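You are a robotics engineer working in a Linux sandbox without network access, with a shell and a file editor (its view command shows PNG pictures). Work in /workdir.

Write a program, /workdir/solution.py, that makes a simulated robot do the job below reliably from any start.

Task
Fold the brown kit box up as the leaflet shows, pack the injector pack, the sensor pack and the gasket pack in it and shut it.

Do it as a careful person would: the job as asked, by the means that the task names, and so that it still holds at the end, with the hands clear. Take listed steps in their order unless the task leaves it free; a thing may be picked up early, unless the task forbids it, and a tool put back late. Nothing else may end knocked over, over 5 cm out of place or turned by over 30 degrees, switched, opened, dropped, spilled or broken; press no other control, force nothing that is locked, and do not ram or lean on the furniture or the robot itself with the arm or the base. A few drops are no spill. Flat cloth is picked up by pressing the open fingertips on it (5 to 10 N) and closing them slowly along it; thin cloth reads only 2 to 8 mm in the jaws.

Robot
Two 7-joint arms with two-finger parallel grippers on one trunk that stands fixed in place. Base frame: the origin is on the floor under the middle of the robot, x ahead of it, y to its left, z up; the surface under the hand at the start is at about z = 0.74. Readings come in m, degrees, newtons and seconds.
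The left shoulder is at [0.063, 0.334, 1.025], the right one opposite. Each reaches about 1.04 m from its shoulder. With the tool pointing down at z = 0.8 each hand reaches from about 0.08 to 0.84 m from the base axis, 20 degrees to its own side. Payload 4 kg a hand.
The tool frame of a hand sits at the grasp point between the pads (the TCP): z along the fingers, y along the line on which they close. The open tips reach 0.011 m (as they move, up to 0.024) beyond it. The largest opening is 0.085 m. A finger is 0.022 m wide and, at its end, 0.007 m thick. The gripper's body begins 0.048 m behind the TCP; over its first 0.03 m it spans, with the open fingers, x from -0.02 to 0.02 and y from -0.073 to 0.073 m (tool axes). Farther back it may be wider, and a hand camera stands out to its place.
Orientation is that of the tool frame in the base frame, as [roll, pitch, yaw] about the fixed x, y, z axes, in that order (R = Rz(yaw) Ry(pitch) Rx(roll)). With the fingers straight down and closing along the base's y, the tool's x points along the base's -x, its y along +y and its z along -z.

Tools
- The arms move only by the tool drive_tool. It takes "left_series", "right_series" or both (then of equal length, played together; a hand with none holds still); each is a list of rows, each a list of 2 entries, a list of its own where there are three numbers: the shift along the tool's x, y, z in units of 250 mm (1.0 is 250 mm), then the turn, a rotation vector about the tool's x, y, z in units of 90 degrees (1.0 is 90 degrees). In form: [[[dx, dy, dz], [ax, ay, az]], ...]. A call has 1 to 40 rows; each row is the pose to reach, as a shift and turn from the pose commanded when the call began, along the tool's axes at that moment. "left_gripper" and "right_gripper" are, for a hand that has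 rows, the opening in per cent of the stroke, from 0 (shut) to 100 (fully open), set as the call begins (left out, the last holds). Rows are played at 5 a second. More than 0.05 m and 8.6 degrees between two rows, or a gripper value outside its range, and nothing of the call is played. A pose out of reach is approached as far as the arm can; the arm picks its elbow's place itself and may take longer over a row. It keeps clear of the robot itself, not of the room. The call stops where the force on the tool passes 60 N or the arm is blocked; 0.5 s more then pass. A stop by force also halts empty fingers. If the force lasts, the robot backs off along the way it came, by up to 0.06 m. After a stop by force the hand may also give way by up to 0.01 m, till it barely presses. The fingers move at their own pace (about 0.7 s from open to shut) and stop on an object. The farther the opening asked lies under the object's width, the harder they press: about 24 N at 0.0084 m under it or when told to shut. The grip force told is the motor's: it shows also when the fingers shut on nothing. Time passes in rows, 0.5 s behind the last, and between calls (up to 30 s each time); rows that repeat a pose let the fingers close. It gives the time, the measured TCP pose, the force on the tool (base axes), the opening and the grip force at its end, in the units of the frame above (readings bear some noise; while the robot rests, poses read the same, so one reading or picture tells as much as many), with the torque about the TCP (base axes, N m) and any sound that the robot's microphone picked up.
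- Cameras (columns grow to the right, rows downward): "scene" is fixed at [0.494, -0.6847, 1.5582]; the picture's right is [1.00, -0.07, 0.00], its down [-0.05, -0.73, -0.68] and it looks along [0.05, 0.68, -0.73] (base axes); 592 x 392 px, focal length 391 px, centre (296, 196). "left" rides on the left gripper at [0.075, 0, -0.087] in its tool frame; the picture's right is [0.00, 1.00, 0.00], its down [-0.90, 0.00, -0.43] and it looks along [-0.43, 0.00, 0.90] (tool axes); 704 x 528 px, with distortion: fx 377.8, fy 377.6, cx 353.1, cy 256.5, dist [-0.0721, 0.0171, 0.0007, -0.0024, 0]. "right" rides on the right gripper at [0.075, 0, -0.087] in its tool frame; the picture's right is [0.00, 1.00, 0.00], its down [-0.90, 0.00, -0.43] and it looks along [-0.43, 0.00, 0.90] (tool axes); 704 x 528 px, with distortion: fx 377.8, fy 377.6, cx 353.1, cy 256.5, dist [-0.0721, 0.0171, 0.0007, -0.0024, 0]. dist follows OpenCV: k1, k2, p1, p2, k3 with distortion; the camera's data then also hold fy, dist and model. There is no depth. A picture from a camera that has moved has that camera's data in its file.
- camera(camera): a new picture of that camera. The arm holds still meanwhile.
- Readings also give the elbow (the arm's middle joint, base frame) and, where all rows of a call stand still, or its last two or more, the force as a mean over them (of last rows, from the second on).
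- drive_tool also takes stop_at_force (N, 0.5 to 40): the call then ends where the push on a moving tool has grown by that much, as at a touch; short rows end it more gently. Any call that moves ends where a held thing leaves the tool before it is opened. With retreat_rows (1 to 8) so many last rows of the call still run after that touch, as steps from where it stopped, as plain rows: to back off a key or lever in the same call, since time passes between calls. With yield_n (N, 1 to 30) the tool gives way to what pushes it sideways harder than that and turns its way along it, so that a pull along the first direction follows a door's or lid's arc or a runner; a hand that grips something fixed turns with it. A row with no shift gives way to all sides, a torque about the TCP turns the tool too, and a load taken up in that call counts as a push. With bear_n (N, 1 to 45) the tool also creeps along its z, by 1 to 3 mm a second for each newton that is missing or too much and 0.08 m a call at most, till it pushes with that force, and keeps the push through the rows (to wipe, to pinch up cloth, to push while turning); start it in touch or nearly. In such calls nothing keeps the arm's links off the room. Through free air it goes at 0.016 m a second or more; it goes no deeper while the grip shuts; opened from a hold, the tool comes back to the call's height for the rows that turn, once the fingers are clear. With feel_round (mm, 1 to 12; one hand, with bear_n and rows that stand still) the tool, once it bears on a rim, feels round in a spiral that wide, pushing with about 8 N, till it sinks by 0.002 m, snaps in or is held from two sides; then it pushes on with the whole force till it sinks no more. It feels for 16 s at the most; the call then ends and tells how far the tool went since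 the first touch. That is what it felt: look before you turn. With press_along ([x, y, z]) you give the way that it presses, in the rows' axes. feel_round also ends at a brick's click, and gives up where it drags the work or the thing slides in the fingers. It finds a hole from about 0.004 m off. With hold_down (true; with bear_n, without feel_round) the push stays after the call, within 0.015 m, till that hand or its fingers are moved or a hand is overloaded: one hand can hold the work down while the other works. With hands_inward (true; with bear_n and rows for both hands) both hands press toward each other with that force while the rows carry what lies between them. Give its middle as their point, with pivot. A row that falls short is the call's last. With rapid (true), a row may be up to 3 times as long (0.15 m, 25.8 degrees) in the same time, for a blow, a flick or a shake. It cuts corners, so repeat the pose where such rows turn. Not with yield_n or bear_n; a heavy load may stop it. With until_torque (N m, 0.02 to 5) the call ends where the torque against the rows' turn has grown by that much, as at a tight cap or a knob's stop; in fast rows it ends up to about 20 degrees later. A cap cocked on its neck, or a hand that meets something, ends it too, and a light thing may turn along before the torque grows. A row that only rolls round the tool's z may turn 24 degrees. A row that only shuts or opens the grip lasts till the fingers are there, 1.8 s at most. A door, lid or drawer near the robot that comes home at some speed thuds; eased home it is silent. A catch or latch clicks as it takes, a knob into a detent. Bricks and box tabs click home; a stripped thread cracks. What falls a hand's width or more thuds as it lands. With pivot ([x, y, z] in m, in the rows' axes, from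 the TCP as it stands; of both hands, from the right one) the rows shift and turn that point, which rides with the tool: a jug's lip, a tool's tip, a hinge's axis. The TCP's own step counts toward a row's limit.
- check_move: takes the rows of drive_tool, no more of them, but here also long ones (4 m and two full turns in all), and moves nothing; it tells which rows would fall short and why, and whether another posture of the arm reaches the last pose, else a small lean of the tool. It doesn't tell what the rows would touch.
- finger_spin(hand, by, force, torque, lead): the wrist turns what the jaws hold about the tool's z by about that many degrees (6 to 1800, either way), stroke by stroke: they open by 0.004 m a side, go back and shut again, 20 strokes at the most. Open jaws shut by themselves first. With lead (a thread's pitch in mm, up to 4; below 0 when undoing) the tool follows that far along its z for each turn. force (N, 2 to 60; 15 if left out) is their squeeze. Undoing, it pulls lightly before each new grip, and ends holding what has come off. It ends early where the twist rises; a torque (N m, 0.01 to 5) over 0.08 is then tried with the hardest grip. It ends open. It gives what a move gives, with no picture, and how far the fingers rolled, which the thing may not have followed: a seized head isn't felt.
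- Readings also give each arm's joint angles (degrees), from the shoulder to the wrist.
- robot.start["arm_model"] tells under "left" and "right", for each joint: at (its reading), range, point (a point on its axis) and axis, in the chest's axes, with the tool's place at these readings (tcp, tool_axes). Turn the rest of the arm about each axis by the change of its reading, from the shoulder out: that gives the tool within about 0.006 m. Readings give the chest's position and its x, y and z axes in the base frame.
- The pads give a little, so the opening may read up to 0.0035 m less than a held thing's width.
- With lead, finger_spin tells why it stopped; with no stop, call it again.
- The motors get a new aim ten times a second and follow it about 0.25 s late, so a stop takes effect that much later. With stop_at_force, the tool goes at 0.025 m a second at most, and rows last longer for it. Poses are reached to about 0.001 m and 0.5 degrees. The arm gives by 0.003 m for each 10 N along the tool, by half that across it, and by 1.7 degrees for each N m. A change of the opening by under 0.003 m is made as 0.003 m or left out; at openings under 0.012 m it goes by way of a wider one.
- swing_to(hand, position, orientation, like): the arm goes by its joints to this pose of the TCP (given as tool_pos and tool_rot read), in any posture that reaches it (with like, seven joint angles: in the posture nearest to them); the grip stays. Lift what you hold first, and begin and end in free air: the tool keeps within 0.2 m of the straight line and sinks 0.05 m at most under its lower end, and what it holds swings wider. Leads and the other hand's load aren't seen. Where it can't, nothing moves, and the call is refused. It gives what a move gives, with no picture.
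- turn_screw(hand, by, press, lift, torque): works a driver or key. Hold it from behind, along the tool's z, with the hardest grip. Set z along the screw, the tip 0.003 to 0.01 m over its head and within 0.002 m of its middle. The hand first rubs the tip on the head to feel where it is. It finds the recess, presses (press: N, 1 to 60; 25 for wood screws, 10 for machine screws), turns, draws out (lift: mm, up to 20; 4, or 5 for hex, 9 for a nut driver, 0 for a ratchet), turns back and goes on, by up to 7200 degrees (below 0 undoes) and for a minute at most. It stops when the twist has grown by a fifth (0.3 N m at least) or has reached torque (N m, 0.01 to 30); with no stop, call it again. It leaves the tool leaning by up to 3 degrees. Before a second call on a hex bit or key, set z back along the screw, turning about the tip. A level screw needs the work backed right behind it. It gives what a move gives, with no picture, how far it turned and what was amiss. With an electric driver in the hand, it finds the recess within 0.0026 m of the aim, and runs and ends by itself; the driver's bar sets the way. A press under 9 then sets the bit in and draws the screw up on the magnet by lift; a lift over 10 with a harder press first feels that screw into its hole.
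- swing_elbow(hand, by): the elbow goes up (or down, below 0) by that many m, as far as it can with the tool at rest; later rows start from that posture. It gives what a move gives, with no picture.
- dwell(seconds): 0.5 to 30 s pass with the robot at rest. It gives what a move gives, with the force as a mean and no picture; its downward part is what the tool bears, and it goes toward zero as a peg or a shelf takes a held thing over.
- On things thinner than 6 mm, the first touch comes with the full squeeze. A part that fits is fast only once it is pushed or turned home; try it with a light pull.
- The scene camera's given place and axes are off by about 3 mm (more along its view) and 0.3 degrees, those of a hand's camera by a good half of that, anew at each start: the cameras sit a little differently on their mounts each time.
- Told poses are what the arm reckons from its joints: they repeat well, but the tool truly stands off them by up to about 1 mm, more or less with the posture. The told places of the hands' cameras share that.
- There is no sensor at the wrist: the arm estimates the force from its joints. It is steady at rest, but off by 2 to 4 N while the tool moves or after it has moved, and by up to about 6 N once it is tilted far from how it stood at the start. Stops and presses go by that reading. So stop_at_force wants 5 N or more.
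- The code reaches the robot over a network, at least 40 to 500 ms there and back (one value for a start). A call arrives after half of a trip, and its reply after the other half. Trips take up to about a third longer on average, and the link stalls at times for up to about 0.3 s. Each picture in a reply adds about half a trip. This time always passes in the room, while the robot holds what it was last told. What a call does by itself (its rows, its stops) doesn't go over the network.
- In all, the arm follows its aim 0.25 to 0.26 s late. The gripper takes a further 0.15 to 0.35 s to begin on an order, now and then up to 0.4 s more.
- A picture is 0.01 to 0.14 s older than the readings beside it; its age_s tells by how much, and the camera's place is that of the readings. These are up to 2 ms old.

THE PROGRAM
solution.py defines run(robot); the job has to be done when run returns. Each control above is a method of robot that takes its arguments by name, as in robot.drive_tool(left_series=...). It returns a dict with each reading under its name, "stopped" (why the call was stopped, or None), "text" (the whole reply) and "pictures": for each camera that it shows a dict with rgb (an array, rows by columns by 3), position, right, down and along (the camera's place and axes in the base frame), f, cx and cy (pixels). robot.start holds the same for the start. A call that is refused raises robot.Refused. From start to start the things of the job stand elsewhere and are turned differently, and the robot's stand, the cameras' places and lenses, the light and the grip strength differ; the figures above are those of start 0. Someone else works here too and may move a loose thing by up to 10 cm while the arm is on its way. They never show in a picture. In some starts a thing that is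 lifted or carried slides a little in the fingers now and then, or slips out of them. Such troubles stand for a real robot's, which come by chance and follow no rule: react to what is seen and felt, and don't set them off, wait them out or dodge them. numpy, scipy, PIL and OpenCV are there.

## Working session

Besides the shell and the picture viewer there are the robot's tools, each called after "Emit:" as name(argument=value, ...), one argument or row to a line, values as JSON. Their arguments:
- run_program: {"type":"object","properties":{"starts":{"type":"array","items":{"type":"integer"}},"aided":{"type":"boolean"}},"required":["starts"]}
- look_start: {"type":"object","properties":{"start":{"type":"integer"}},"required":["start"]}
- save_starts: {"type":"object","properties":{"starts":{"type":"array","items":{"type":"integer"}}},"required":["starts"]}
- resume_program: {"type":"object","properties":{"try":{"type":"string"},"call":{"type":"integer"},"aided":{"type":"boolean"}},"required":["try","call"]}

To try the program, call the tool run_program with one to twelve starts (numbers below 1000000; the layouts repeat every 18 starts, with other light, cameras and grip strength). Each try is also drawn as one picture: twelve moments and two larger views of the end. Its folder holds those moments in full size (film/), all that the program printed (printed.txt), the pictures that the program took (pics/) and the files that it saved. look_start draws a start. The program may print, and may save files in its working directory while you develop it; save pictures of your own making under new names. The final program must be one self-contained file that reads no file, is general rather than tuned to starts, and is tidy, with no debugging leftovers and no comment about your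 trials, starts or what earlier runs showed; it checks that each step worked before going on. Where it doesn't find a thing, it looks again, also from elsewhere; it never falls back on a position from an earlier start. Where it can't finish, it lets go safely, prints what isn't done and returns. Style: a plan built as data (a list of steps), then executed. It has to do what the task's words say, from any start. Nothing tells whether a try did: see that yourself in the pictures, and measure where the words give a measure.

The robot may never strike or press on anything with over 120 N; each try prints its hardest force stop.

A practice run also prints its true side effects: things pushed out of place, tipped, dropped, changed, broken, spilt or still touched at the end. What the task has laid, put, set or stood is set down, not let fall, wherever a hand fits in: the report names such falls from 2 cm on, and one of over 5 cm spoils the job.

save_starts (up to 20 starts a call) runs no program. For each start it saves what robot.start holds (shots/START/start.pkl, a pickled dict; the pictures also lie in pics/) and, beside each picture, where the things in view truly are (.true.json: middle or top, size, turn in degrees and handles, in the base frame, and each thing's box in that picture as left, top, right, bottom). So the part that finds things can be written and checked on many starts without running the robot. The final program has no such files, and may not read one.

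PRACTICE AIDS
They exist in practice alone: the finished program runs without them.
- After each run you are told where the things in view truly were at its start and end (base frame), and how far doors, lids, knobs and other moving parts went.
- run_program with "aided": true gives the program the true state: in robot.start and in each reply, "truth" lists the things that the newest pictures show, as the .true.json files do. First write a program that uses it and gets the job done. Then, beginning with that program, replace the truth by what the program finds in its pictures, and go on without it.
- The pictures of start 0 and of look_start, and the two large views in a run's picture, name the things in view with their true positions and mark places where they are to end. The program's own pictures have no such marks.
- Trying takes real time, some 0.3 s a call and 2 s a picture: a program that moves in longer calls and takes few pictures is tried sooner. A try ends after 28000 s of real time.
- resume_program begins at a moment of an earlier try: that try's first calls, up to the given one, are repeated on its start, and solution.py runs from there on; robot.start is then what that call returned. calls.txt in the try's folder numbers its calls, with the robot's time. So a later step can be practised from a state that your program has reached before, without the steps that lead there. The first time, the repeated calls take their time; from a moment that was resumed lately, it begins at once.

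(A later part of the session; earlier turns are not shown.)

```bash
cd /workdir; head -c 29000 dev/steps.py
```

```text
# ---------------------------------------------------------------- the job

class Job:
    def __init__(self, robot):
        self.arms = Arms(robot)
        self.state = dict.fromkeys(PLACE + HINGES + ['on lid'], 0.0)
        self.locked = {'wall top', 'inner wall'}
        self.edge = None
        self.views = []
        self.packs = {}
        self.extra = 0.0
        self.load = None

    @property
    def box(self):
        return flat(*(self.state[k] for k in PLACE))

    @property
    def height(self):
        """How high a hand has to be to pass over the box."""
        return max(110.0, np.vstack(box_solids(panel_frames(self.state)))[:, 2].max() - TABLE + 55)

    def go(self, poses, then=None, gaps=None):
        self.arms.travel(poses, self.height, then, gaps)

    def placed(self, frame):
        self.state.update(x=frame[0, 3], y=frame[1, 3], yaw=heading(frame))

    def in_box(self, frame):
        return (np.linalg.inv(self.box) @ frame)[:2, 3]

    def inside(self, name):
        return name in self.packs and 'front wall' in self.locked and (abs(self.in_box(self.packs[name])) < (100, 85)).all()

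    def packed(self, name):
        """Whether the pack lies on its own place in the box."""
        if not self.inside(name):
            return False
        askew = sin(heading(self.packs[name]) - self.state['yaw'])
        return (abs(self.in_box(self.packs[name]) - PACKS[name].spot) < (12, 10)).all() and abs(askew) < sin(14)

    # ------------------------------------------------------------ looking

    def take_views(self, poses):
        self.straighten([h for h in HANDS if not self.arms.upright(h)])
        self.go({h: within_reach(h, p) for h, p in poses.items()}, gaps=dict.fromkeys(poses, 85))
        self.views = [self.arms.view(h) for h in poses]

    def note_packs(self, names=PACKS):
        seen = {name: find_pack(self.views, self.edge, PACKS[name]) for name in names}
        self.packs.update({name: frame for name, frame in seen.items() if frame is not None})
        return [name for name, frame in seen.items() if frame is not None]

    def overviews(self):
        """Takes pictures of the whole table from one place after another."""
        for x, y, lean in ((500, 280, 25), (400, 200, 15), (580, 380, 30), (420, 430, 15)):
            self.take_views({h: hand_at(x, y * SIDE[h], TABLE + 430, -lean) for h in HANDS})
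            yield

    def straighten(self, hands):
        """Swings these arms into their usual posture, high over the table."""
        arms = self.arms
        for hand in HANDS if hands else ():
            arms.tried({hand: [within_reach(hand, arms.raised(hand, 360))]})
        for hand in sorted(hands, key=lambda h: -SIDE[h] * arms.aim[h][1, 3]):
            arms.swing(hand, hand_at(500, 280 * SIDE[hand], TABLE + 430, -25))

    def survey(self):
        """Brings the arms into a good posture and finds the table's edge, the blank and the packs."""
        self.straighten(HANDS)
        found = False
        for _ in self.overviews():
            self.edge = self.edge or find_edge(self.views)
            if self.edge:
                self.note_packs()
                found = found or self.search()
                if found and len(self.packs) == len(PACKS):
                    return
        if not found:
            raise Failed('the blank was not found')

    def calibrate(self):
        """Finds how the cameras truly sit on the hands, from where the blank seems to lie as the hands turn."""
        frame, rows, seen = self.box, [], []
        for spin, vs in ((0, (125, -125)), (90, (135, -225))):
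            self.take_views({h: frame @ hand_at(20, v, 280, spin=spin * SIDE[h]) for h, v in zip(HANDS, vs)})
            for hand, view in zip(HANDS, self.views):
                fit = find_box([view], self.edge, {**self.state, 'z': 0.0}, refined=['z'])
                if fit is None:
                    raise Failed('the blank was not seen')
                rows.append(np.hstack([np.eye(3)[:, :2]] + [-view.axes.T * (h == hand) for h in HANDS]))
                seen += [fit['x'], fit['y'], fit['z']]
        found, misfit = np.linalg.lstsq(np.vstack(rows), seen, rcond=None)[:2]
        self.mark(f'{found} {misfit}')
        if misfit[0] > 20 or abs(found[2:]).max() > 10:
            raise Failed('the blank has moved')
        self.arms.mount = {h: self.arms.mount[h] + off for h, off in zip(HANDS, found[2:].reshape(2, 3))}
        self.look()

    def search(self):
        """Looks for the box wherever card shows in the newest pictures."""
        card = np.vstack([v.ground[v.card & v.clear & (abs(v.ground[..., 0] - self.edge - 250) < 250)] for v in self.views])
        if len(card) < 1000:
            return False
        x, y = np.median(card, axis=0)
        fits = [find_box(self.views, self.edge, {**self.state, 'x': x, 'y': y + 60, 'yaw': yaw}) for yaw in (-35, 0, 35)]
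        fits = [fit for fit in fits if fit]
        if fits:
            self.state = max(fits, key=lambda fit: fit['fit'])
        return bool(fits)

    def look(self, creases=()):
        """Finds the box again from above, and measures the named creases anew."""
        for attempt, (u, v) in enumerate(((20, 125), (-10, 160), (20, 125))):
            if attempt == 2 and not any(self.search() for _ in self.overviews()):
                break
            frame = flat(self.state['x'], self.state['y'], 0)
            poses = {h: frame @ hand_at(u, v * SIDE[h], 280) for h in HANDS}
            if self.state['lid'] > 80:   # a lid that is ajar shows only from low down
                poses['right'] = frame @ hand_at(u, -280, 170, side=-50)
            self.take_views(poses)
            for hand in HANDS if self.state['lid'] < 80 else ():
                self.arms.settle(hand)
            free = [name for name in HINGES if name not in self.locked]
            state = find_box(self.views, self.edge, self.state, [name for name in free if name in creases or attempt],
                             [name for name in free if abs(self.state[name]) > 4])
            if state:
                moved = apart(self.box, flat(*(state[k] for k in PLACE)))[0] > 45
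                self.state = state
                if state['x'] - self.edge < 135:
                    self.edge = find_edge(self.views) or self.edge
                self.note_packs()
                return self.look(creases) if moved else None
        raise Failed('the box was not found')

    # ------------------------------------------------------------ moving the box

    def edge_in_box(self, v):
        """Where the table's front edge crosses the box's frame, at v along it."""
        return (self.edge - self.box[0, 3] - self.box[0, 1] * v) / self.box[0, 0]

    def pin(self, spot, height):
        """The shut hand with its lowest edge this high over the flat card. spot: u, v, lean, side, spin."""
        pose = hand_at(*spot[:2], CARD + height, *spot[2:])
        return self.box @ shift(z=abs(pose[2, 0]) * PAD + abs(pose[2, 1]) * 6.5) @ pose

    def with_lid(self, pose):
        """The way down to a pose on the flat card. Where the lid stands up, the fingertips rock the box over onto it."""
        back = self.state['back wall'] + self.state['lid']
        tip = np.linalg.inv(self.box) @ pose @ [0, 0, TIP, 1]
        angles = np.linspace(back + 5, 0, 12) if back > 8 else [0]
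        return [shift(*(self.box @ (rocked(-a) @ tip - tip))[:3]) @ pose for a in angles]

    def bring(self, inset, *ys):
        """Brings the box square to the table, with its middle inset from the edge. Packs in the way are set aside first."""
        y = np.interp(self.edge, (300, 450), ys)
        for _ in range(10):
            for name in PACKS:
                if name in self.packs and not self.inside(name) and self.in_the_way(*self.packs[name][:2, 3]):
                    self.set_aside(name)
                    self.look()
            goal = flat(self.edge + inset, y, 0)
            off, turned = abs(goal - self.box)[:2, 3], abs(self.state['yaw'])
            if off[0] < max(5, inset / 15) and off[1] < 15 and turned < 2.2 and not self.state['on lid']:
                return
            if 'front wall' in self.locked:
                self.carry(goal)
            elif inset < 110 and (off[0] > 110 or off[1] > 90 or turned > 8):
                self.slide(shift(135 - inset) @ goal)
            else:
                self.slide(goal)
            self.look()
        raise Failed('the box would not stay in its place')

    def slide(self, goal):
        """Drags the blank with the fingertips of both hands."""
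        box, spots = self.box, {'left': 30, 'right': -230}
        distance, angle = apart(box, goal)
        shares = np.linspace(0, 1, int(max(distance / 15, angle / 2.5)) + 2)

        def finger(hand, share, z):
            way = ((goal - box) @ [10, spots[hand], 0, 1])[:3]
            far = np.linalg.norm(way) + 1e-6
            lead = share * way / far * min(4 + 0.09 * far, 16, far)   # the arms give and the fingers creep
            return shift(*lead) @ between(box, goal, share) @ hand_at(10, spots[hand], z, side=10 * SIDE[hand])

        self.go({h: finger(h, 0, 12) for h in HANDS}, gaps=dict.fromkeys(HANDS, 0))
        path = [(0, 3), (0, 0.5)] + [(share, 0.5) for share in shares] + [(1, 0.5), (1, 4.5), (1, 20)]
        self.arms.move({h: [finger(h, *p) for p in path] for h in HANDS})
        self.placed(goal)

    def over_front(self, z, tilt=0.0):
        return self.box @ rocked(tilt) @ hand_at(0, 83.4, z)

    def take_front(self):
        """The left hand grips the double front wall, and sets the box back on its base if it lies on its lid."""
        tilt = self.state['on lid'] * self.state['back wall']
        self.go({'left': self.over_front(68, tilt), 'right': within_reach('right', self.box @ hand_at(20, -320, 250))}, gaps={'left': 32})
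        self.arms.move({'left': [self.over_front(32, tilt)]}, stop_at_force=GENTLE)
        self.arms.move({}, {'left': 0})
        self.mark('front')
        if not 6 < self.arms.gap('left') < 13:
            raise Failed('the front wall was missed')
        if tilt:
            self.arms.move({'left': [self.over_front(32, a) for a in np.linspace(tilt, 0, 10)]})
            self.state['on lid'] = 0
            self.mark('based')

    def leave_front(self):
        self.arms.move({'left': [self.over_front(32)] * 4 + [self.over_front(100)]}, {'left': 32})

    def carry(self, goal):
        self.take_front()
        self.placed(goal)
        self.arms.move({'left': [self.over_front(32)]}, step=20)
        self.leave_front()

    # ------------------------------------------------------------ folding

    def fold(self, panel, hand, hinge, outward, length, angle, most, pin, lean=(22, 22), depth=(17, 11), side=0, spin=180,
             across=0, beyond=None, seesaw=False, press=9, firm=0, hold=3, links=(), back=None):
        """Folds a panel over by angle, so that it springs back to where it belongs. One hand pins the blank; the other gets
        under the panel's rim, beyond the table's edge or while the blank is tipped over that edge, and follows its arc."""
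        arms, other = self.arms, OTHER[hand]
        angle = min(angle + self.extra, most)
        if beyond:
            hinge = (self.edge_in_box(hinge[1] + sin(outward) * (length + sum(w for w, _ in links))) - beyond, hinge[1])
        frame = self.box @ shift(*hinge, CARD / 2) @ turn('z', outward)
        point = (-PAD * cos(spin), -9 * sin(spin))

        def finger(a, inward=0.0, base=np.eye(4), tilt=0.0):
            now, deep = np.interp(a, (45, angle), lean), np.interp(a, (60, 110), depth)
            left = a
            for width, limit in links:
                base, left = base @ turn('y', -min(left, limit)) @ shift(width), max(0.0, left - limit)
            rim = base @ turn('y', -left) @ np.array([length, 0, -CARD / 2, 1])
            slope = max(a + tilt, 90 - now)
            return frame @ hand_at(rim[0] - deep * cos(slope) - inward, across * np.interp(a, (25, 70), (0, 1)),
                                   rim[2] - deep * sin(slope), now, side, spin, point=point)

        first = max(0.0, self.state[panel] - 20) if not links else 0.0
        if seesaw and first < 22:
            pivot = self.edge_in_box(pin[1])

            def tipped(t):
                return self.box @ shift(pivot) @ turn('y', -t) @ shift(-pivot)

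            def astride(z, t=0.0):
                return tipped(t) @ hand_at(min(pivot + 30, -25), pin[1], z, side=5 * SIDE[other], spin=90 * SIDE[hand], gap=85)

            def kept_up(t):
                rise = (hinge[0] + length - pivot) * sin(10) - (hinge[0] - pivot) * sin(t)
                return np.degrees(np.arcsin(rise / length)) - t

            def under(t, inward):
                return finger(kept_up(t), inward, np.linalg.inv(frame) @ tipped(t) @ np.linalg.inv(self.box) @ frame, t)

            down = self.with_lid(astride(3.5)) + [astride(-2.5)] + [astride(-6.5, t) for t in (0, 3.3, 6.7, 10)]
            self.go({other: shift(z=10) @ down[0], hand: under(10, -19)}, {other: down}, {other: 85, hand: 0})
            tilts = [10, *np.linspace(10, 0, 8)]
            arms.move({hand: [under(10, -8)] + [under(t, 2) for t in tilts], other: [astride(-9, t) for t in [10, *tilts]]})
            first, path = kept_up(0), []
        else:
            spot = (*pin, 0, 15 * SIDE[other], 90 * SIDE[other]) if seesaw else pin
            down = self.with_lid(self.pin(spot, 2)) + [self.pin(spot, z) for z in (-press / 2, -press)]
            self.go({other: shift(z=10) @ down[0], hand: finger(first, -25)}, {other: down}, dict.fromkeys(HANDS, 0))
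            path = [finger(first, -8), finger(first)]
        self.state['on lid'] = int(self.state['back wall'] > 8)
        self.mark('set')
        sweep = np.linspace(first, angle, int((angle - first) / 9) + 2)
        arms.move({hand: path + [finger(a, np.interp(a, (30, 70), (2.5, 0))) for a in sweep]})
        arms.firm({hand: finger(angle)}, firm)
        arms.wait(hold)
        self.mark('folded')
        way = [finger(a) for a in np.linspace(angle, back or 0.55 * angle - 15, 6)[1:]]
        way.append(shift(*frame[:3, :3] @ [12, 0, 25]) @ way[-1])
        arms.move({hand: way + [shift(z=50) @ way[-1]], other: [arms.aim[other]] * 7 + [shift(z=20) @ arms.aim[other], arms.raised(other, 110)]})
        self.state[panel] = 0.6 * (links[0][1] if links else angle) - 3
        if links:
            self.state.update({'wall top': 56.0, 'inner wall': 23.0})

    def turn_ears(self, left, right, angle=155):
        """Turns two diagonal ears in. Each hand grips one, so that they hold the box between them."""
        arms, ears = self.arms, {'left': left, 'right': right}
        angle = min(angle + self.extra, 168)

        def grip(hand, a, up=34):
            far, front = (1 if ears[hand].startswith('far') else -1), SIDE[hand]
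            side = self.state['far side' if far > 0 else 'near side']
            return (self.box @ shift(101.5 * far, 83.5 * front, CARD / 2) @ turn('y', (90 - side) * far) @ turn('z', a * far * front)
                    @ hand_at(0, 36 * front, up, spin=-90 * far * front))

        start = {h: self.state[ears[h]] for h in HANDS}
        self.go({h: grip(h, start[h], 60) for h in HANDS}, gaps=dict.fromkeys(HANDS, 36))
        arms.move({h: [grip(h, start[h])] for h in HANDS}, stop_at_force=GENTLE)
        arms.move({}, dict.fromkeys(HANDS, 0))
        self.mark('shut')
        if not all(1.5 < arms.gap(h) < 6 for h in HANDS):
            raise Failed('an ear was missed')
        arms.move({h: [grip(h, a) for a in np.linspace(start[h], angle, 24)] for h in HANDS})
        arms.wait(3)
        self.mark('folded')
        arms.move({h: [grip(h, a) for a in np.linspace(angle, 90, 10)] for h in HANDS})
        arms.move({h: [grip(h, 90)] * 3 + [grip(h, 90, 90)] for h in HANDS}, dict.fromkeys(HANDS, 22))
        self.state.update({left: 87.0, right: 87.0})

    def roll_front(self):
        """Raises the front wall with one finger, rolls the inner wall over the ears with the other and presses its tabs home."""
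        arms, front = self.arms, min(self.state['front wall'] - 3, 78)

        def astride(height, gap, off=0.0, lean=0.0, wall=90):
            """The hand over the front wall, with the outer fingertip at this height of the wall's outer face."""
            return (self.box @ shift(0, 86.5, CARD / 2) @ turn('x', wall - 90)
                    @ hand_at(0, CARD / 2 + off, height - CARD / 2, side=lean, gap=gap, point=(0, -gap / 2)))

        spot = (10, -45, 0, -18, -90)
        pin = [self.pin(spot, -7)]
        self.go({'right': self.pin(spot, 12), 'left': astride(80, 46, 7, 15, front)},
                {'right': [self.pin(spot, 2), self.pin(spot, -4)] + pin, 'left': [astride(44, 46, 7, 15, front)]}, {'left': 46, 'right': 0})
        self.mark('set')
        arms.move({'left': [astride(44, 46, np.interp(a, (front, front + 12), (7, -1)), 15, a) for a in np.linspace(front, 90, 8)]
                   + [astride(37, 46, 0, 12), astride(31, 46, 0, 8)]})
        self.mark('down')
        arms.move({'left': [astride(z, 32, 0, 6) for z in (31, 30, 26, 22)], 'right': pin}, {'left': 32})
        arms.move({'left': [astride(z, 24, 0, 2) for z in (22, 21, 17, 14)], 'right': pin}, {'left': 24})
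        self.mark('24')
        arms.move({'left': [astride(12, 22, 0, -2), astride(10, 22, 0, -4)], 'right': pin})
        arms.move({'left': [astride(10, 22, 0, -4)] * 3, 'right': pin}, {'left': 0})
        self.mark('shut')
        for lean in (6, -4) * 6:
            if arms.gap('left') < 10.5:
                break
            arms.move({'left': [astride(12, arms.gap('left'), 2, lean)] * 3, 'right': pin})
            self.mark('rock')
        arms.move({'left': [astride(12, 9)] * 2, 'right': pin})
        arms.wait(2)
        arms.move({'left': [astride(12, 9)] * 4 + [astride(70, 9)], 'right': pin * 6 + [shift(z=20) @ pin[0], arms.raised('right', 120)]}, {'left': 24})
        self.mark('open')
        top = [self.box @ hand_at(0, 83.4, z, spin=90) for z in (70, 54, 50, 46, 46, 42, 42, 42, 50, 60, 90)]
        self.go({'left': top[0]}, {'left': top[1:]}, {'left': 0})
        self.state.update({'front wall': 90.0, 'wall top': 90.0, 'inner wall': 90.0})

    def lock_front(self):
        """From here on the front wall, the sides and the front ears hold one another square."""
        names = ['front wall', 'far side', 'near side', 'far front ear', 'near front ear']
        self.state.update(dict.fromkeys(names, 90.0))
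        self.locked.update(names)

    def raise_back(self, lever=118, angle=93):
        """Folds the back wall upright. Lifting by the near wing, and not by the far end, leaves the lid's crease stiff."""
        arms, spot, first = self.arms, (0, -35, 0, 15, 90), max(0.0, self.state['back wall'] - 12)

        def finger(a, inward=3.5):
            return (self.box @ shift(-142.3 + inward, -86.5 - lever * cos(a), lever * sin(a))
                    @ hand_at(0, 0, 0, -25, 24 + a / 5.5, point=(PAD, 0)) @ shift(z=18))

        self.go({'left': self.pin(spot, 12), 'right': finger(first, -25)}, {'left': [self.pin(spot, z) for z in (2, -5, -10)]}, dict.fromkeys(HANDS, 0))
        arms.move({'right': [finger(first, -8), finger(first, 0)] + [finger(a) for a in np.linspace(first, angle, 24)]})
        self.mark('folded')
        arms.wait(2)
        arms.move({'right': [finger(a) for a in np.linspace(angle, 34, 10)] + [finger(34, -25), shift(z=100) @ finger(34, -25)],
                   'left': [arms.aim['left']] * 11 + [shift(z=20) @ arms.aim['left'], arms.raised('left', 130)]})
        self.state['back wall'] = 32.0

    def on_lid(self, back, lid, lever, off=0.0):
        """The right fingertips on the outside of the lid, this far from the lid's own crease."""
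        a = back + lid
        v = 86.5 + 53.2 * cos(back) + lever * cos(a) + (CARD / 2 + off) * sin(a)
        z = CARD / 2 + 53.2 * sin(back) + lever * sin(a) - (CARD / 2 + off) * cos(a)
        return self.box @ turn('z', -90) @ hand_at(v, 0, z, np.interp(a, (10, 30, 55, 70, 90), (35, 47, 60, 48, 35)), point=(-PAD, 0))

    def on_wall(self, sign, off, z, gap=0):
        """Fingertips against the outside of the front (1) or back (-1) wall."""
        return self.box @ turn('z', 90 * sign) @ hand_at(87.8 + off, 0, z, 30, gap=gap, point=(-PAD, 0))

    def on_corner(self, rise, flap, ahead=0.0, above=0.0):
        """The open left hand astride the tuck flap's crease, with the lid this many degrees above level: one
        fingertip on the lid, the other on the flap."""
        gap, lever = 40, 27
        out, down = lever * cos(flap) + CARD / 2 * sin(flap), lever * sin(flap) - CARD / 2 * cos(flap)
        lean = np.degrees(np.arcsin((down + CARD / 2) / gap))
        return (self.box @ shift(0, -86.5, 54.5) @ turn('x', rise)
                @ hand_at(0, 163.3 + out + ahead, above - down, side=lean, gap=gap, point=(0, -gap / 2)))

    def lift_back(self):
        """The right hand pushes the back wall upright by the lid. A lid that lies low is scooped up first, and the
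        fingers slide in toward the back wall once there is room for the hand, so that the lid's own crease does not give."""
        lid, back, bent = self.on_lid, self.state['back wall'], self.state['lid']
        if back + bent < 62:
            low = np.clip(back - 14, 5.5, 40)
            way = ([lid(low + a, 0, lever) for a, lever in ((0, 235), (0, 170), (3.5, 167), (6.5, 160))]
                   + [lid(a, 0, 148) for a in np.linspace(low + 10, 55, 6)]
                   + [lid(a, 0, lever) for a, lever in ((57, 125), (58, 100), (59, 75), (61, 55))])
            back, bent = 63, 0
        else:
            way = [shift(*self.box[:3, 1] * -max(45, 25 + 163 * cos(back + bent))) @ lid(back, bent, 35)]
        self.go({'right': way[0]}, gaps={'right': 0})
        self.arms.move({'right': way + [lid(a, bent, 35) for a in np.linspace(back, 90, int((90 - back) / 7) + 2)]})
        self.mark('up')

    def shut(self, rise=27, tuck=106):
        """Lowers the lid with the wings inside the box, bends the flap in behind the front wall and presses the lid home."""
        arms, lid, wall, corner = self.arms, self.on_lid, self.on_wall, self.on_corner
        rest = self.state['flap']
        self.go({'left': wall(1, 10, 40, 60)}, {'left': [wall(1, 0.5, 40, 60)]}, {'left': 60})
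        self.lift_back()
        arms.move({'right': [lid(90, a, 35) for a in np.linspace(self.state['lid'], 90 - rise, 12)]})
        arms.firm({'right': lid(90, 90 - rise, 35)}, 1)
        self.mark('lid')
        arms.move({'left': [wall(1, 45, 40), shift(z=110) @ wall(1, 45, 40), corner(rise, rest, 25, 45), corner(rise, rest, 0, 20), corner(rise - 2, rest)]}, {'left': 40})
        self.mark('flap')
        arms.move({'right': [lid(90, 90 - rise, 35, 12), wall(-1, 30, 80), wall(-1, 30, 42), wall(-1, 2, 42)]})
        self.mark('back')
        shares = np.linspace(0, 1, 7)
        arms.move({'left': [corner(rise - 3, rest + t * (tuck - rest), -3 * t) for t in shares], 'right': [wall(-1, 2 - 6 * t, 42) for t in shares]})
        self.mark('push')
        arms.move({'left': [corner(a, tuck, -3) for a in np.linspace(rise - 3, 12.5, 6)]})
        self.mark('in')
        arms.move({'left': [corner(12.5, tuck, ahead) for ahead in (3, 9, 15, 20)], 'right': [wall(-1, off, 42) for off in (-3, -2, -1, -0.5)]})
        self.mark('off')
        arms.move({'left': [corner(a, tuck, 20) for a in np.linspace(12.5, -0.4, 8)]})
        self.mark('down')
        arms.wait(3)
        arms.move({'left': [corner(0, tuck, 24, 4), corner(0, tuck, 40, 80)], 'right': [wall(-1, 10, 42), wall(-1, 20, 130)]})
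        self.mark('left')
        self.state.update({'back wall': 88.0, 'lid': 92.0, 'flap': 87.0})
        arms.wait(5)
        self.mark('wait')

    # ------------------------------------------------------------ the packs

    def in_the_way(self, x, y):
        return x < self.edge + 335 and -345 < y < 410 or (abs(self.in_box(flat(x, y, 0)) - (0, -75)) < (205, 325)).all() and 'front wall' not in self.locked

    def hand_for(self, name):
        return 'left' if self.packs[name][1, 3] > self.state['y'] - 120 else 'right'

    def grasp_for(self, hand, name, most=45):
        """The grasp on a pack, with the hand leaning no more than the arm's reach asks for. Also that grasp in the pack's frame."""
        frame, (_, width, height) = self.packs[name], PACKS[name].size
        if frame[:2, 0] @ (frame[:2, 3] - SHOULDER[:2] * [1, SIDE[hand]]) < 0:
            frame = frame @ turn('z', 180)
        leans = sorted(((lean, side) for lean in range(0, most + 1, 5) for side in range(-24, 25, 4)), key=lambda l: l[0] + 3 * abs(l[1]))
        for lean, side in leans:
            pose = frame @ hand_at(0, 0, max(7.0, height - 17) + PAD * sin(lean), -lean, side, gap=width)
            if REACH[0] < np.linalg.norm(arm_span(hand, shift(z=50) @ pose)) < REACH[1]:
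                return pose, hand_at(0, 0, max(7.0, height - 17) + PAD * sin(lean), -lean, gap=width)
        raise Failed(f'the {name} is out of reach')

    def pick(self, name, lean=45):
        """Takes a pack after a close look at it. Returns the hand, and the tool's pose in the pack's frame."""
        arms, width, seen = self.arms, PACKS[name].size[1], name in self.packs
        for _ in range(7):
            if not seen and not any(self.note_packs([name]) for _ in self.overviews()):
                break
            hand = self.hand_for(name)
            aside = hand_at(self.edge + 150, 380 * SIDE[OTHER[hand]], TABLE + 280)
            hover = within_reach(hand, shift(z=100) @ self.grasp_for(hand, name)[0])
            arms.travel({hand: hover, OTHER[hand]: within_reach(OTHER[hand], aside)}, 260, gaps={hand: 85})
            self.views = [arms.view(hand)]
            before, seen = self.packs[name], self.note_packs([name])
            if not seen or apart(before, self.packs[name])[0] > 30:
                continue
            pose, held = self.grasp_for(hand, name, lean)
            opening = min(85, width + (14 if self.inside(name) else 26))
            arms.move({hand: [shift(z=65) @ pose, shift(z=50 if self.inside(name) else 25) @ pose]}, {hand: opening})
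            if arms.tried({hand: [pose]}, stop_at_force=GENTLE):
                arms.move({hand: [pose] * 3}, {hand: width - 6})
                self.mark('held')
                if abs(arms.gap(hand) - width + 1) < 3:
                    self.load = hand, width
                    return hand, held
                arms.move({hand: [pose] * 3}, {hand: opening})
            arms.move({hand: [shift(z=65) @ pose]})
        raise Failed(f'the {name} could not be taken')

    def bear(self, name, way, pose, room):
        """Carries the held pack along the way, lowers it to the pose and lets it go. If something is in
        its place, it is taken back."""
        arms, (hand, width) = self.arms, self.load
        start = arms.aim[hand]
        del self.packs[name]
        arms.move({hand: [shift(z=12) @ start] + way}, step=30, holding=True)
        if arms.gap(hand) < width - 4:
            raise Failed(f'the {name} slipped out')
        arms.tried({hand: [pose]}, holding=True, stop_at_force=GENTLE)
        self.mark('down')
        if arms.pose(hand)[2, 3] - pose[2, 3] > 14:
            if arms.gap(hand) > width - 4:
                arms.move({hand: way[::-1]}, step=30, holding=True)
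            raise Failed(f'the {name} did not get to its place')
        pose = arms.aim[hand]
        arms.move({hand: [pose] * 3 + [shift(z=10) @ pose, within_reach(hand, shift(z=80) @ pose)]}, {hand: width + room})
        self.load = None

    def set_aside(self, name):
        """Moves a pack to the nearest bare place that is out of the way and easy to reach."""
        spots = [(x, y) for x in np.arange(self.edge + 85, 720, 25) for y in (*range(440, 620, 20), *range(-380, -560, -20))]
        for _ in self.overviews():
            self.note_packs([name])
            bare = [s for s in spots if s[1] * SIDE[self.hand_for(name)] > 0 and not self.in_the_way(*s)
                    and any(view.bare(*s, 68) for view in self.views)]
            if bare:
                break
        else:
            raise Failed(f'there is no room for the {name}')
        hand, held = self.pick(name)
        spot = min(bare, key=lambda s: np.linalg.norm(s - self.packs[name][:2, 3]))
        if spot[1] * SIDE[hand] < 0:
            raise Failed(f'the {name} has moved')
        pose = flat(*spot, 0) @ held
        self.bear(name, [shift(z=36) @ self.arms.aim[hand], shift(z=36) @ pose], pose, 20)
        self.packs[name] = flat(*spot, 0)

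    def pack(self, name):
        """Carries a pack low, round the lid, and sets it down in the box."""
        u, v = PACKS[name].spot
        if self.packed(name):
            return
        if name in self.packs and self.grasp_for(self.hand_for(
```

```bash
cd /workdir; sed -n '/def pack(self, name)/,$p' dev/steps.py; cat dev/plan.py; cat dev/dbg.py; cat dev/mk.py dev/exp.py dev/vt.py dev/lg.sh dev/brief.sh dev/sub.py
```

```text
    def pack(self, name):
        """Carries a pack low, round the lid, and sets it down in the box."""
        u, v = PACKS[name].spot
        if self.packed(name):
            return
        if name in self.packs and self.grasp_for(self.hand_for(name), name)[1][2, 2] > -0.999:
            self.set_aside(name)
        hand, held = self.pick(name, 0)
        start, pose = self.arms.aim[hand], self.box @ shift(u, v, CARD) @ held
        lane = self.box @ (shift(u, 190) if hand == 'left' else shift(154, -30) @ turn('x', 20)) @ held
        wide = SIDE[hand] * max(SIDE[hand] * start[1, 3], SIDE[hand] * lane[1, 3])
        round_the_box = [(36, start), *((38, shift(y=wide - p[1, 3]) @ p) for p in (start, lane)), (38, lane), (72, lane)]
        way = [(66, start)] if self.inside(name) else round_the_box
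        self.bear(name, [shift(z=z) @ p for z, p in way + [(64, pose)]], pose, 7)

    # ------------------------------------------------------------ running the plan

    def mark(self, tag):
        pass

    def let_go(self):
        """Sets down a pack that is still held, frees both hands from whatever they touch and lifts them clear."""
        arms = self.arms
        if self.load and arms.gap(self.load[0]) > self.load[1] - 4:
            hand = self.load[0]
            arms.tried({hand: [shift(z=TABLE + 20 - arms.aim[hand][2, 3]) @ arms.aim[hand]]}, stop_at_force=GENTLE)
        self.load = None
        arms.tried({h: [arms.aim[h]] * 3 for h in HANDS}, {h: min(85, arms.gap(h) + 16) if arms.gap(h) > 1.5 else 0 for h in HANDS})
        for hand in HANDS:
            arms.tried({hand: [within_reach(hand, arms.aim[hand] @ shift(z=-70))]}, step=15)
        for hand in HANDS:
            arms.tried({hand: [within_reach(hand, arms.raised(hand, 260))]})

    def lacking(self, step):
        """What is not yet as the step should leave it."""
        return [name for name, window in step.wanted.items()
                if not (self.packed(name) if name in PACKS else window[0] <= self.state[name] <= window[1])]

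    def carry_out(self, step):
        """Does a step, checks it in new pictures and repeats it where it has not worked."""
        self.extra, acted, lost = 0.0, False, False
        for _ in range(5):
            try:
                if lost:
                    self.look(HINGES)
                if not acted:
                    if step.station:
                        self.bring(*step.station)
                    step.action(self, **step.how)
                    acted = True
                    if step.wanted:
                        self.look([*step.wanted, *step.moves])
                lacking = self.lacking(step)
                if not lacking:
                    return
                print(f'{step.title}: not yet right: {", ".join(lacking)}')
                short = [step.wanted[name][0] + 3 - self.state[name] for name in lacking if name in HINGES]
                self.extra += np.clip(max(short, default=0) / 0.6, 0, 12)
                acted = lost = False
            except Failed as failure:
                print(f'{step.title}: {failure}')
                self.let_go()
                lost = True
        raise Failed(step.title)


# ---------------------------------------------------------------- the plan

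# station: where the box has to lie (its middle's distance from the table's edge, and its y at a near and at a far table). wanted: the range that each
# crease has to rest in afterwards, or a pack that has to lie in the box. moves: other creases that the step disturbs.
Step = namedtuple('Step', 'title action station wanted how moves', defaults=(None, {}, {}, ()))
FAR_STATION, NEAR_STATION, FLAP_STATION = (48, 120, 120), (120, 120, 90), (55, 40, 80)
FRONT_STATION, PACK_STATION = (55, 115, 80), (130, 70, 40)

PLAN = [
    Step('find the things', Job.survey),
    Step('look at the blank', Job.look),
    Step('true the cameras', Job.calibrate),
    Step('fold the far side up', Job.fold, FAR_STATION, {'far side': (82, 97)},
         dict(panel='far side', hand='left', hinge=(101.5, 35), outward=0, length=53, angle=149, most=154, pin=(0, -45),
              lean=(20, 22), side=30, spin=0, seesaw=True, firm=3, hold=5), ('far front ear', 'far back ear')),
    Step('fold the near side up', Job.fold, NEAR_STATION, {'near side': (82, 97)},
         dict(panel='near side', hand='right', hinge=(-101.5, -30), outward=180, length=53, angle=151, most=156,
              pin=(-20, 45, 10, 30), press=11, firm=3, hold=5), ('near front ear', 'near back ear')),
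    Step('turn two ears in', Job.turn_ears, NEAR_STATION, {'near front ear': (76, 100), 'far back ear': (76, 104)},
         dict(left='near front ear', right='far back ear')),
    Step('turn the other ears in', Job.turn_ears, NEAR_STATION, {'far front ear': (76, 100), 'near back ear': (76, 104)},
         dict(left='far front ear', right='near back ear')),
    Step('fold the front wall up', Job.fold, FRONT_STATION, {'front wall': (36, 80)},
         dict(panel='front wall', hand='left', hinge=(0, 86.5), outward=90, length=51.7, angle=225, most=225,
              pin=(10, -20, 0, -18, -90), lean=(40, 0), depth=(14, 14), spin=-90, across=-50, beyond=22,
              links=((53.1, 90), (6.2, 97)), back=150)),
    Step('roll the inner wall in', Job.roll_front, None, {'front wall': (84, 96)}),
    Step('take the front as locked', Job.lock_front),
    Step('fold the back wall up', Job.raise_back, NEAR_STATION, {'lid slope': (24, 120)}, moves=('back wall', 'lid')),
    Step('fold the far wing in', Job.fold, FAR_STATION, {'far wing': (87, 108)},
         dict(panel='far wing', hand='right', hinge=(96.5, -245), outward=0, length=45.8, angle=166, most=174, pin=(0, -180),
              lean=(20, 8), depth=(17, 8), side=-30, spin=0, seesaw=True)),
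    Step('fold the near wing in', Job.fold, NEAR_STATION, {'near wing': (87, 108)},
         dict(panel='near wing', hand='left', hinge=(-96.5, -220), outward=180, length=45.8, angle=170, most=176,
              pin=(10, -270, 10, -30), press=11, lean=(22, 8), depth=(17, 8))),
    Step('fold the tuck flap in', Job.fold, FLAP_STATION, {'flap': (44, 78)},
         dict(panel='flap', hand='right', hinge=(0, -303), outward=-90, length=47, angle=108, most=135, pin=(10, -185, 0, 20, 90),
              lean=(40, 25), depth=(14, 11), spin=90, across=60, beyond=19)),
    *[Step(f'pack the {name}', Job.pack, PACK_STATION, {name: None}, dict(name=name)) for name in PACKS],
    Step('shut the lid', Job.shut, PACK_STATION, {'back wall': (82, 96), 'lid': (86, 100)}),
]


def run(robot):
    job = Job(robot)
    for number, step in enumerate(PLAN):
        try:
            job.carry_out(step)
        except (Failed, robot.Refused) as failure:
            job.let_go()
            print(f'Stopped ({failure}). Not done:', '; '.join(s.title for s in PLAN[number:]))
            return
    print('The box is folded, packed and shut.')


# ======== development only ========
import pickle, time as _time, traceback, builtins
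np.set_printoptions(precision=1, suppress=True, linewidth=220)
_LOG = open('log.txt', 'w', buffering=1)
_JL = open('joints.txt', 'w', buffering=1)
_S = dict(T={}, vis={}, shots=[], calls=0, job=None)
def log(*a): builtins.print(*a, file=_LOG)
def print(*a): builtins.print(*a); log('>>', *a)
def _nm(t): return t['name'].replace('brown kit box', '').strip().replace('left', 'far').replace('right', 'near').replace('lid wing', 'wing').replace('lid flap', 'flap')
def _short(k): return {'far wing': 'FWG', 'near wing': 'NWG'}.get(k) or ''.join(w[0] for w in k.split()).upper()
def _take(r):
    _S['vis'] = {_nm(t): t for t in r.get('truth', [])}; _S['T'].update(_S['vis'])
def _true_box():
    t = _S['T'].get('')
    if not t: return None
    c = np.array(t['centre']) * 1000
    tilt = t['tilt'] if t['tilt'] > 12 else 0
    return flat(c[0], c[1], t['yaw'] % 360 - 180) @ shift(y=86.5 * (1 - cos(tilt)) + 1.3 * sin(tilt))
class _Robot:
    def __init__(s, r): s.r = r; s.start = r.start; s.Refused = r.Refused; _take(r.start)
    def __getattr__(s, name):
        def call(**kw):
            _S['calls'] += 1
            try: r = getattr(s.r, name)(**kw)
            except s.r.Refused as e:
                log(f'  !! refused {name}: {e}'); raise
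            _take(r)
            if name == 'camera':
                p = r['pictures'][kw['camera']]
                j = _S['job']
                _S['shots'].append(dict(p, rgb=None, call=_S['calls'], truth=r.get('truth'), hand=kw['camera'], state=dict(j.state), edge=j.edge, locked=set(j.locked)))
                _S['shots'][-1]['rgb'] = cv2.imencode('.png', p['rgb'][:, :, ::-1])[1]
                with open('shots.pkl', 'ab') as f: pickle.dump(_S['shots'][-1], f)
                _S['shots'][-1]['rgb'] = None
            else:
                builtins.print(_S['calls'], name[:5], *[np.round(r[h + '_joint angles']).astype(int) for h in HANDS], file=_JL)
                for l in r['text'].split('\n'):
                    if l.strip() and not any(k in l for k in ('mean force', 'time:', '_tool_', '_wrist_', '_moment', '_finger_', '_joint a', '_elbow', 'chest', 'stops so far', 'joints allow')): log(f'  ! #{_S["calls"]}', l[:260])
            return r
        return call
def _mark(s, tag):
    n = s.arms.now; b = _true_box(); B = s.box[:3, :3].T if 'x' in s.state else np.eye(3)
    where = f'box {(np.linalg.inv(s.box) @ b)[:2, 3]} {heading(b) - heading(s.box):.1f} tilt {_S["T"][""]["tilt"]}' if b is not None and 'x' in s.state else ''
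    log(f'  {tag:6s} #{_S["calls"]} t={n["time"]:.0f}', ' '.join(f'{_short(k)}={t["now"]:.0f}' for k, t in sorted(_S['vis'].items()) if abs(t.get('now', 0)) > 1), where,
        *[f'{h[0]}{np.round(B @ n[h + "_wrist_force"]).astype(int)}g{s.arms.gap(h):.1f}' for h in HANDS])
Job.mark = _mark
def _wrap(name, after):
    old = getattr(Job, name)
    def new(s, *a, **k):
        r = old(s, *a, **k); after(s, r, *a, **k); return r
    setattr(Job, name, new)
_view = Arms.view
def _v(s, hand):
    d = apart(s.pose(hand), s.aim[hand])
    if d[0] > 1.5 or d[1] > 0.8: log(f'  off    #{_S["calls"]} {hand} {(s.pose(hand) - s.aim[hand])[:3, 3]} {d[1]:.1f}')
    return _view(s, hand)
Arms.view = _v
_find_box = find_box
def find_box(views, edge, state, scanned=(), refined=()):
    t0 = _time.process_time(); r = _find_box(views, edge, state, scanned, refined); T = _S['T']; b = _true_box()
    V = {}
    for sh in _S['shots'][-len(views):]: V.update({_nm(t): t for t in sh['truth'] or []})
    if r is None: log(f'  fit    #{_S["calls"]} NONE', 'true', None if b is None else (b[:2, 3], heading(b)))
    else: log(f'  fit    #{_S["calls"]} t={_S["job"].arms.now["time"]:.0f} {r["fit"]:.2f} at ({r["x"] - edge:.0f},{r["y"]:.0f},{r["yaw"]:.1f})' + ' ONLID' * int(r['on lid']), '' if b is None else f'err ({r["x"] - b[0, 3]:.1f},{r["y"] - b[1, 3]:.1f},{r["yaw"] - heading(b):.1f})',
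        ' '.join(f'{_short(k)}={r[k]:.0f}' + (f'/{V[k]["now"]:.0f}' if k in V else '') for k in HINGES if abs(r[k]) > 3 or abs(V.get(k, {}).get('now', 0)) > 3), f'[{_time.process_time() - t0:.1f}s]')
    return r
def _packs(s, r, names=PACKS):
    out = []
    for n in r:
        f = s.packs[n]; t = _S['T'].get(n)
        e = np.r_[f[:2, 3] - np.array(t["centre"][:2]) * 1000, (heading(f) - t["yaw"] + 90) % 180 - 90] if t else np.zeros(3)
        if abs(e).max() > 3 or len(names) == 1: out.append(f'{n[:3]} {f[:2, 3]} e{e}')
    if out: log('  packs ', ' | '.join(out))
_wrap('note_packs', _packs)
_carry_out = Job.carry_out
def _co(s, step):
    builtins.print('==', step.title, file=_JL); log(f'== {step.title} #{_S["calls"]} t={s.arms.now["time"]:.0f} edge={s.edge}'); _S['job'] = s
    pickle.dump(dict(state=s.state, locked=s.locked, edge=s.edge, packs=s.packs), open(f'at_{_S["calls"]}_{PLAN.index(step)}.pkl', 'wb')) if 0 else None
    log('   STATE', repr(dict(mount={h: [round(float(v), 1) for v in m] for h, m in s.arms.mount.items()}, state={k: round(float(v), 1) for k, v in s.state.items()}, locked=sorted(s.locked), edge=s.edge and float(s.edge), packs={k: [round(float(v), 1) for v in (*f[:2, 3], heading(f))] for k, f in s.packs.items()})))
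    _carry_out(s, step)
Job.carry_out = _co
_run = run
RESUME = None
def run(robot):
    global PLAN
    if RESUME:
        first, saved, call = RESUME
        _S['calls'] = call
        init = Job.__init__
        def again(s, r):
            init(s, r); s.arms.mount = {h: np.array(m) for h, m in saved.get('mount', s.arms.mount).items()}; s.state = {'on lid': 0, **saved['state']}; s.locked = set(saved['locked']); s.edge = saved['edge']; s.packs = {k: flat(*v) for k, v in saved['packs'].items()}
        Job.__init__ = again
        PLAN = PLAN[[s.title for s in PLAN].index(first):]
    if LAST: PLAN = PLAN[:[s.title for s in PLAN].index(LAST) + 1]
    try: _run(_Robot(robot))
    except Exception:
        log(traceback.format_exc()); raise
LAST = None
"""mk.py [last=TITLE] [resume=RUN:TITLE]  builds solution.py with the logging harness; mk.py final builds it without."""
import sys,re,glob
src=''.join(open(f'/workdir/dev/{n}.py').read() for n in ('base','vision','steps','plan'))
a=dict(x.split('=',1) for x in sys.argv[1:] if '=' in x)
if 'final' in sys.argv:
    src=re.sub(r'\n *def (mark|note)\(self(, tag)?\):\n *pass\n','',src)
    src=re.sub(r'^ *self\.(mark\(.*\)|note\(\))\n','',src,flags=re.M)
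else:
    src+=open('/workdir/dev/dbg.py').read()
    if 'last' in a: src+=f'LAST = {a["last"]!r}\n'
    if 'resume' in a:
        run,title=a['resume'].split(':'); d=glob.glob(f'/workdir/runs/{run}*')[0]
        L=open(d+'/log.txt').read().split('\n'); i=[k for k,l in enumerate(L) if l.startswith('== '+title)][0]
        full=re.match(r'== (.*) #(\d+)',L[i]); call=int(full.group(2))
        C={int(l.split()[0]):l.split()[-1] for l in open(d+'/calls.txt') if l.strip()}
        while C[call]=='camera': call-=1
        src+=f'RESUME = ({full.group(1)!r}, {L[i+1].split("STATE ")[1]}, {call})\n'
        print('resume',d.split('/')[-1],'call',call)
compile(src,'solution.py','exec')
open('/workdir/solution.py','w').write(src)
print(len(src.split('\n')),'lines')
"""exp.py FILE mkargs...: builds solution.py and appends an experiment's overrides."""
import sys,subprocess
subprocess.run(['python3','/workdir/dev/mk.py',*sys.argv[2:]],check=True)
open('/workdir/solution.py','a').write('\n'+open(sys.argv[1]).read())
import pickle,time,sys,glob
exec(open('/workdir/dev/base.py').read()); exec(open('/workdir/dev/vision.py').read())
np.set_printoptions(precision=1,suppress=True,linewidth=200)
def nm(t): return t['name'].replace('brown kit box','').strip().replace('left','far').replace('right','near').replace('lid wing','wing').replace('lid flap','flap')
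def short(k): return {'far wing': 'FWG', 'near wing': 'NWG'}.get(k) or ''.join(w[0] for w in k.split()).upper()
def load(run):
    f=open(glob.glob(f'/workdir/runs/{run}*/shots.pkl')[0],'rb'); S=[]
    try:
        while True:
            s=pickle.load(f); S+=s if isinstance(s,list) else [s]
    except EOFError: pass
    for s in S: s['rgb']=cv2.imdecode(s['rgb'],1)[:,:,::-1].copy()
    return S
def tstate(ts,st=None):
    st=dict(st or {h:0.0 for h in HINGES})
    for t in ts:
        n=nm(t)
        if n=='': st.update(x=t['centre'][0]*1000,y=t['centre'][1]*1000,yaw=t['yaw']%360-180)
        elif 'now' in t: st[n]=t['now']
    return st
def und(p):
    lens = np.array([[p['f'], 0, p['cx']], [0, p.get('fy', p['f']), p['cy']], [0, 0, 1]])
    return cv2.undistort(p['rgb'], lens, np.array(p.get('dist', np.zeros(5)), float))
def draw(p,st,z=1):
    v=View(p); im=cv2.resize(und(p)[:,:,::-1],None,fx=z,fy=z,interpolation=cv2.INTER_CUBIC)
    im=(255*(im/255)**0.8).astype(np.uint8)
    if st:
      F=panel_frames(st)
      for n,pp in PANELS.items():
        q=v.pixels(prism(F[n],pp[3],0,0)[:len(pp[3])])
        cv2.polylines(im,[np.int32(((q+.5)*z-.5)*16)],True,(0,0,255),1,cv2.LINE_AA,4)
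    return im
#!/bin/bash
# lg.sh RUN [from-title]
f=$(ls -d /workdir/runs/$1*/log.txt | head -1)
grep -v "STATE" $f | sed -n "/^== ${2:-}/,\$p" | sed -E 's/\[[0-9.]+s\]//; s/ tilt 0//; s/(FFE|NFE|FW|WT|IW|FS|NS)=(90|89|88|91|92|87)(\/(8[7-9]|9[0-2]))? //g; s/  +/ /g; s/stopped in row ([0-9]+) \((l|r)[a-z]* hand\): the held thing left.*/held-left \2\1/' | cut -c1-210
#!/bin/bash
# brief.sh RUN: one block for each start of a run
for d in /workdir/runs/$1*; do r=$(basename $d); echo "--- $r"
/workdir/dev/lg.sh $r | grep -E "^ !|>>|NONE|Traceback|Error" | grep -v "held-left\|click, click\|is folded, packed" | cut -c1-150
/workdir/dev/lg.sh $r "fold the back wall" | grep -E "^ (folded|up|push|wait) " | sed -E 's/(FBE|NBE|IW|WT)=[0-9/]+ //g; s/ box.*//; s/#[0-9]+ t=[0-9]+ //' | awk '{printf "%s;",$0} END {print ""}' | sed -E 's/(FWG|NWG)=9[0-9] ?//g' | cut -c1-230
grep -o "fit .* at" $d/log.txt | awk '{print $4}' | sort -n | head -1
done
def sub(f,pairs):
    s=open(f).read()
    for a,b in pairs:
        assert s.count(a)==1,(f,s.count(a),a)
        s=s.replace(a,b)
    open(f,'w').write(s)
def cut(f,start,end,new):
    s=open(f).read(); i=s.index(start); j=s.index(end,i) if end else len(s)
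    open(f,'w').write(s[:i]+new+s[j:])
```

```bash
cd /workdir; ls runs/049_start46 runs/049_start46/pics | head -120; sed -n 190,260p runs/049_start46/calls.txt | cut -c1-220
```

```text
runs/049_start46:
calls.txt
film
film.png
joints.txt
log.txt
pics
printed.txt
shots.pkl
solution.py

runs/049_start46/pics:
000_left.json
000_left.png
000_right.json
000_right.png
000_scene.json
000_scene.png
008_left.json
008_left.png
009_right.json
009_right.png
012_left.json
012_left.png
013_right.json
013_right.png
018_left.json
018_left.png
019_right.json
019_right.png
022_left.json
022_left.png
023_right.json
023_right.png
025_left.json
025_left.png
026_right.json
026_right.png
032_left.json
032_left.png
033_right.json
033_right.png
036_left.json
036_left.png
046_left.json
046_left.png
047_right.json
047_right.png
056_left.json
056_left.png
057_right.json
057_right.png
064_left.json
064_left.png
065_right.json
065_right.png
080_left.json
080_left.png
081_right.json
081_right.png
086_left.json
086_left.png
087_right.json
087_right.png
097_left.json
097_left.png
098_right.json
098_right.png
109_left.json
109_left.png
110_right.json
110_right.png
115_left.json
115_left.png
116_right.json
116_right.png
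127_left.json
127_left.png
128_right.json
128_right.png
133_left.json
133_left.png
134_right.json
134_right.png
142_left.json
142_left.png
143_right.json
143_right.png
162_left.json
162_left.png
163_right.json
163_right.png
172_left.json
172_left.png
173_right.json
173_right.png
180_left.json
180_left.png
181_right.json
181_right.png
189_left.json
189_left.png
190_right.json
190_right.png
199_left.json
199_left.png
200_right.json
200_right.png
209_left.json
209_left.png
210_right.json
210_right.png
218_left.json
218_left.png
219_right.json
219_right.png
228_left.json
228_left.png
229_right.json
229_right.png
190 463.5 s camera
191 472.6 s drive_tool
192 476.5 s drive_tool
193 480.2 s dwell
194 482.9 s drive_tool
195 486.6 s drive_tool
196 486.8 s camera
197 487.1 s camera
198 493.3 s drive_tool
199 495.4 s drive_tool
200 496.7 s drive_tool
201 499.4 s drive_tool
202 500.9 s drive_tool
203 503.3 s drive_tool
204 506.6 s drive_tool
205 506.8 s camera
206 507.1 s camera
207 509.3 s swing_to
208 514.1 s drive_tool
209 514.2 s camera
210 515.5 s drive_tool
211 517.2 s drive_tool
212 519.6 s drive_tool
213 525.7 s drive_tool
214 529.0 s drive_tool
215 531.2 s drive_tool
216 534.3 s drive_tool
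217 534.4 s camera
218 534.8 s camera
219 539.1 s drive_tool
220 539.3 s camera
221 539.6 s camera
222 541.7 s drive_tool
223 541.9 s camera
224 542.2 s camera
225 545.3 s drive_tool
226 545.4 s camera
227 549.0 s drive_tool
228 549.2 s camera
229 549.5 s camera
230 551.6 s drive_tool
231 551.7 s camera
232 552.1 s camera
233 554.9 s drive_tool
234 555.1 s camera
235 558.5 s drive_tool
236 558.7 s camera
237 559.0 s camera
238 561.1 s drive_tool
239 561.3 s camera
240 561.6 s camera
241 564.5 s drive_tool
242 564.6 s camera
243 566.7 s drive_tool
244 568.7 s drive_tool
245 569.8 s drive_tool
246 572.3 s drive_tool
247 572.4 s camera
248 575.9 s drive_tool
249 576.1 s camera
250 576.4 s camera
251 578.5 s drive_tool
252 578.6 s camera
253 579.0 s camera
254 582.3 s drive_tool
255 582.4 s camera
256 585.9 s drive_tool
257 586.1 s camera
258 586.4 s camera
259 588.5 s drive_tool
260 588.7 s camera
```

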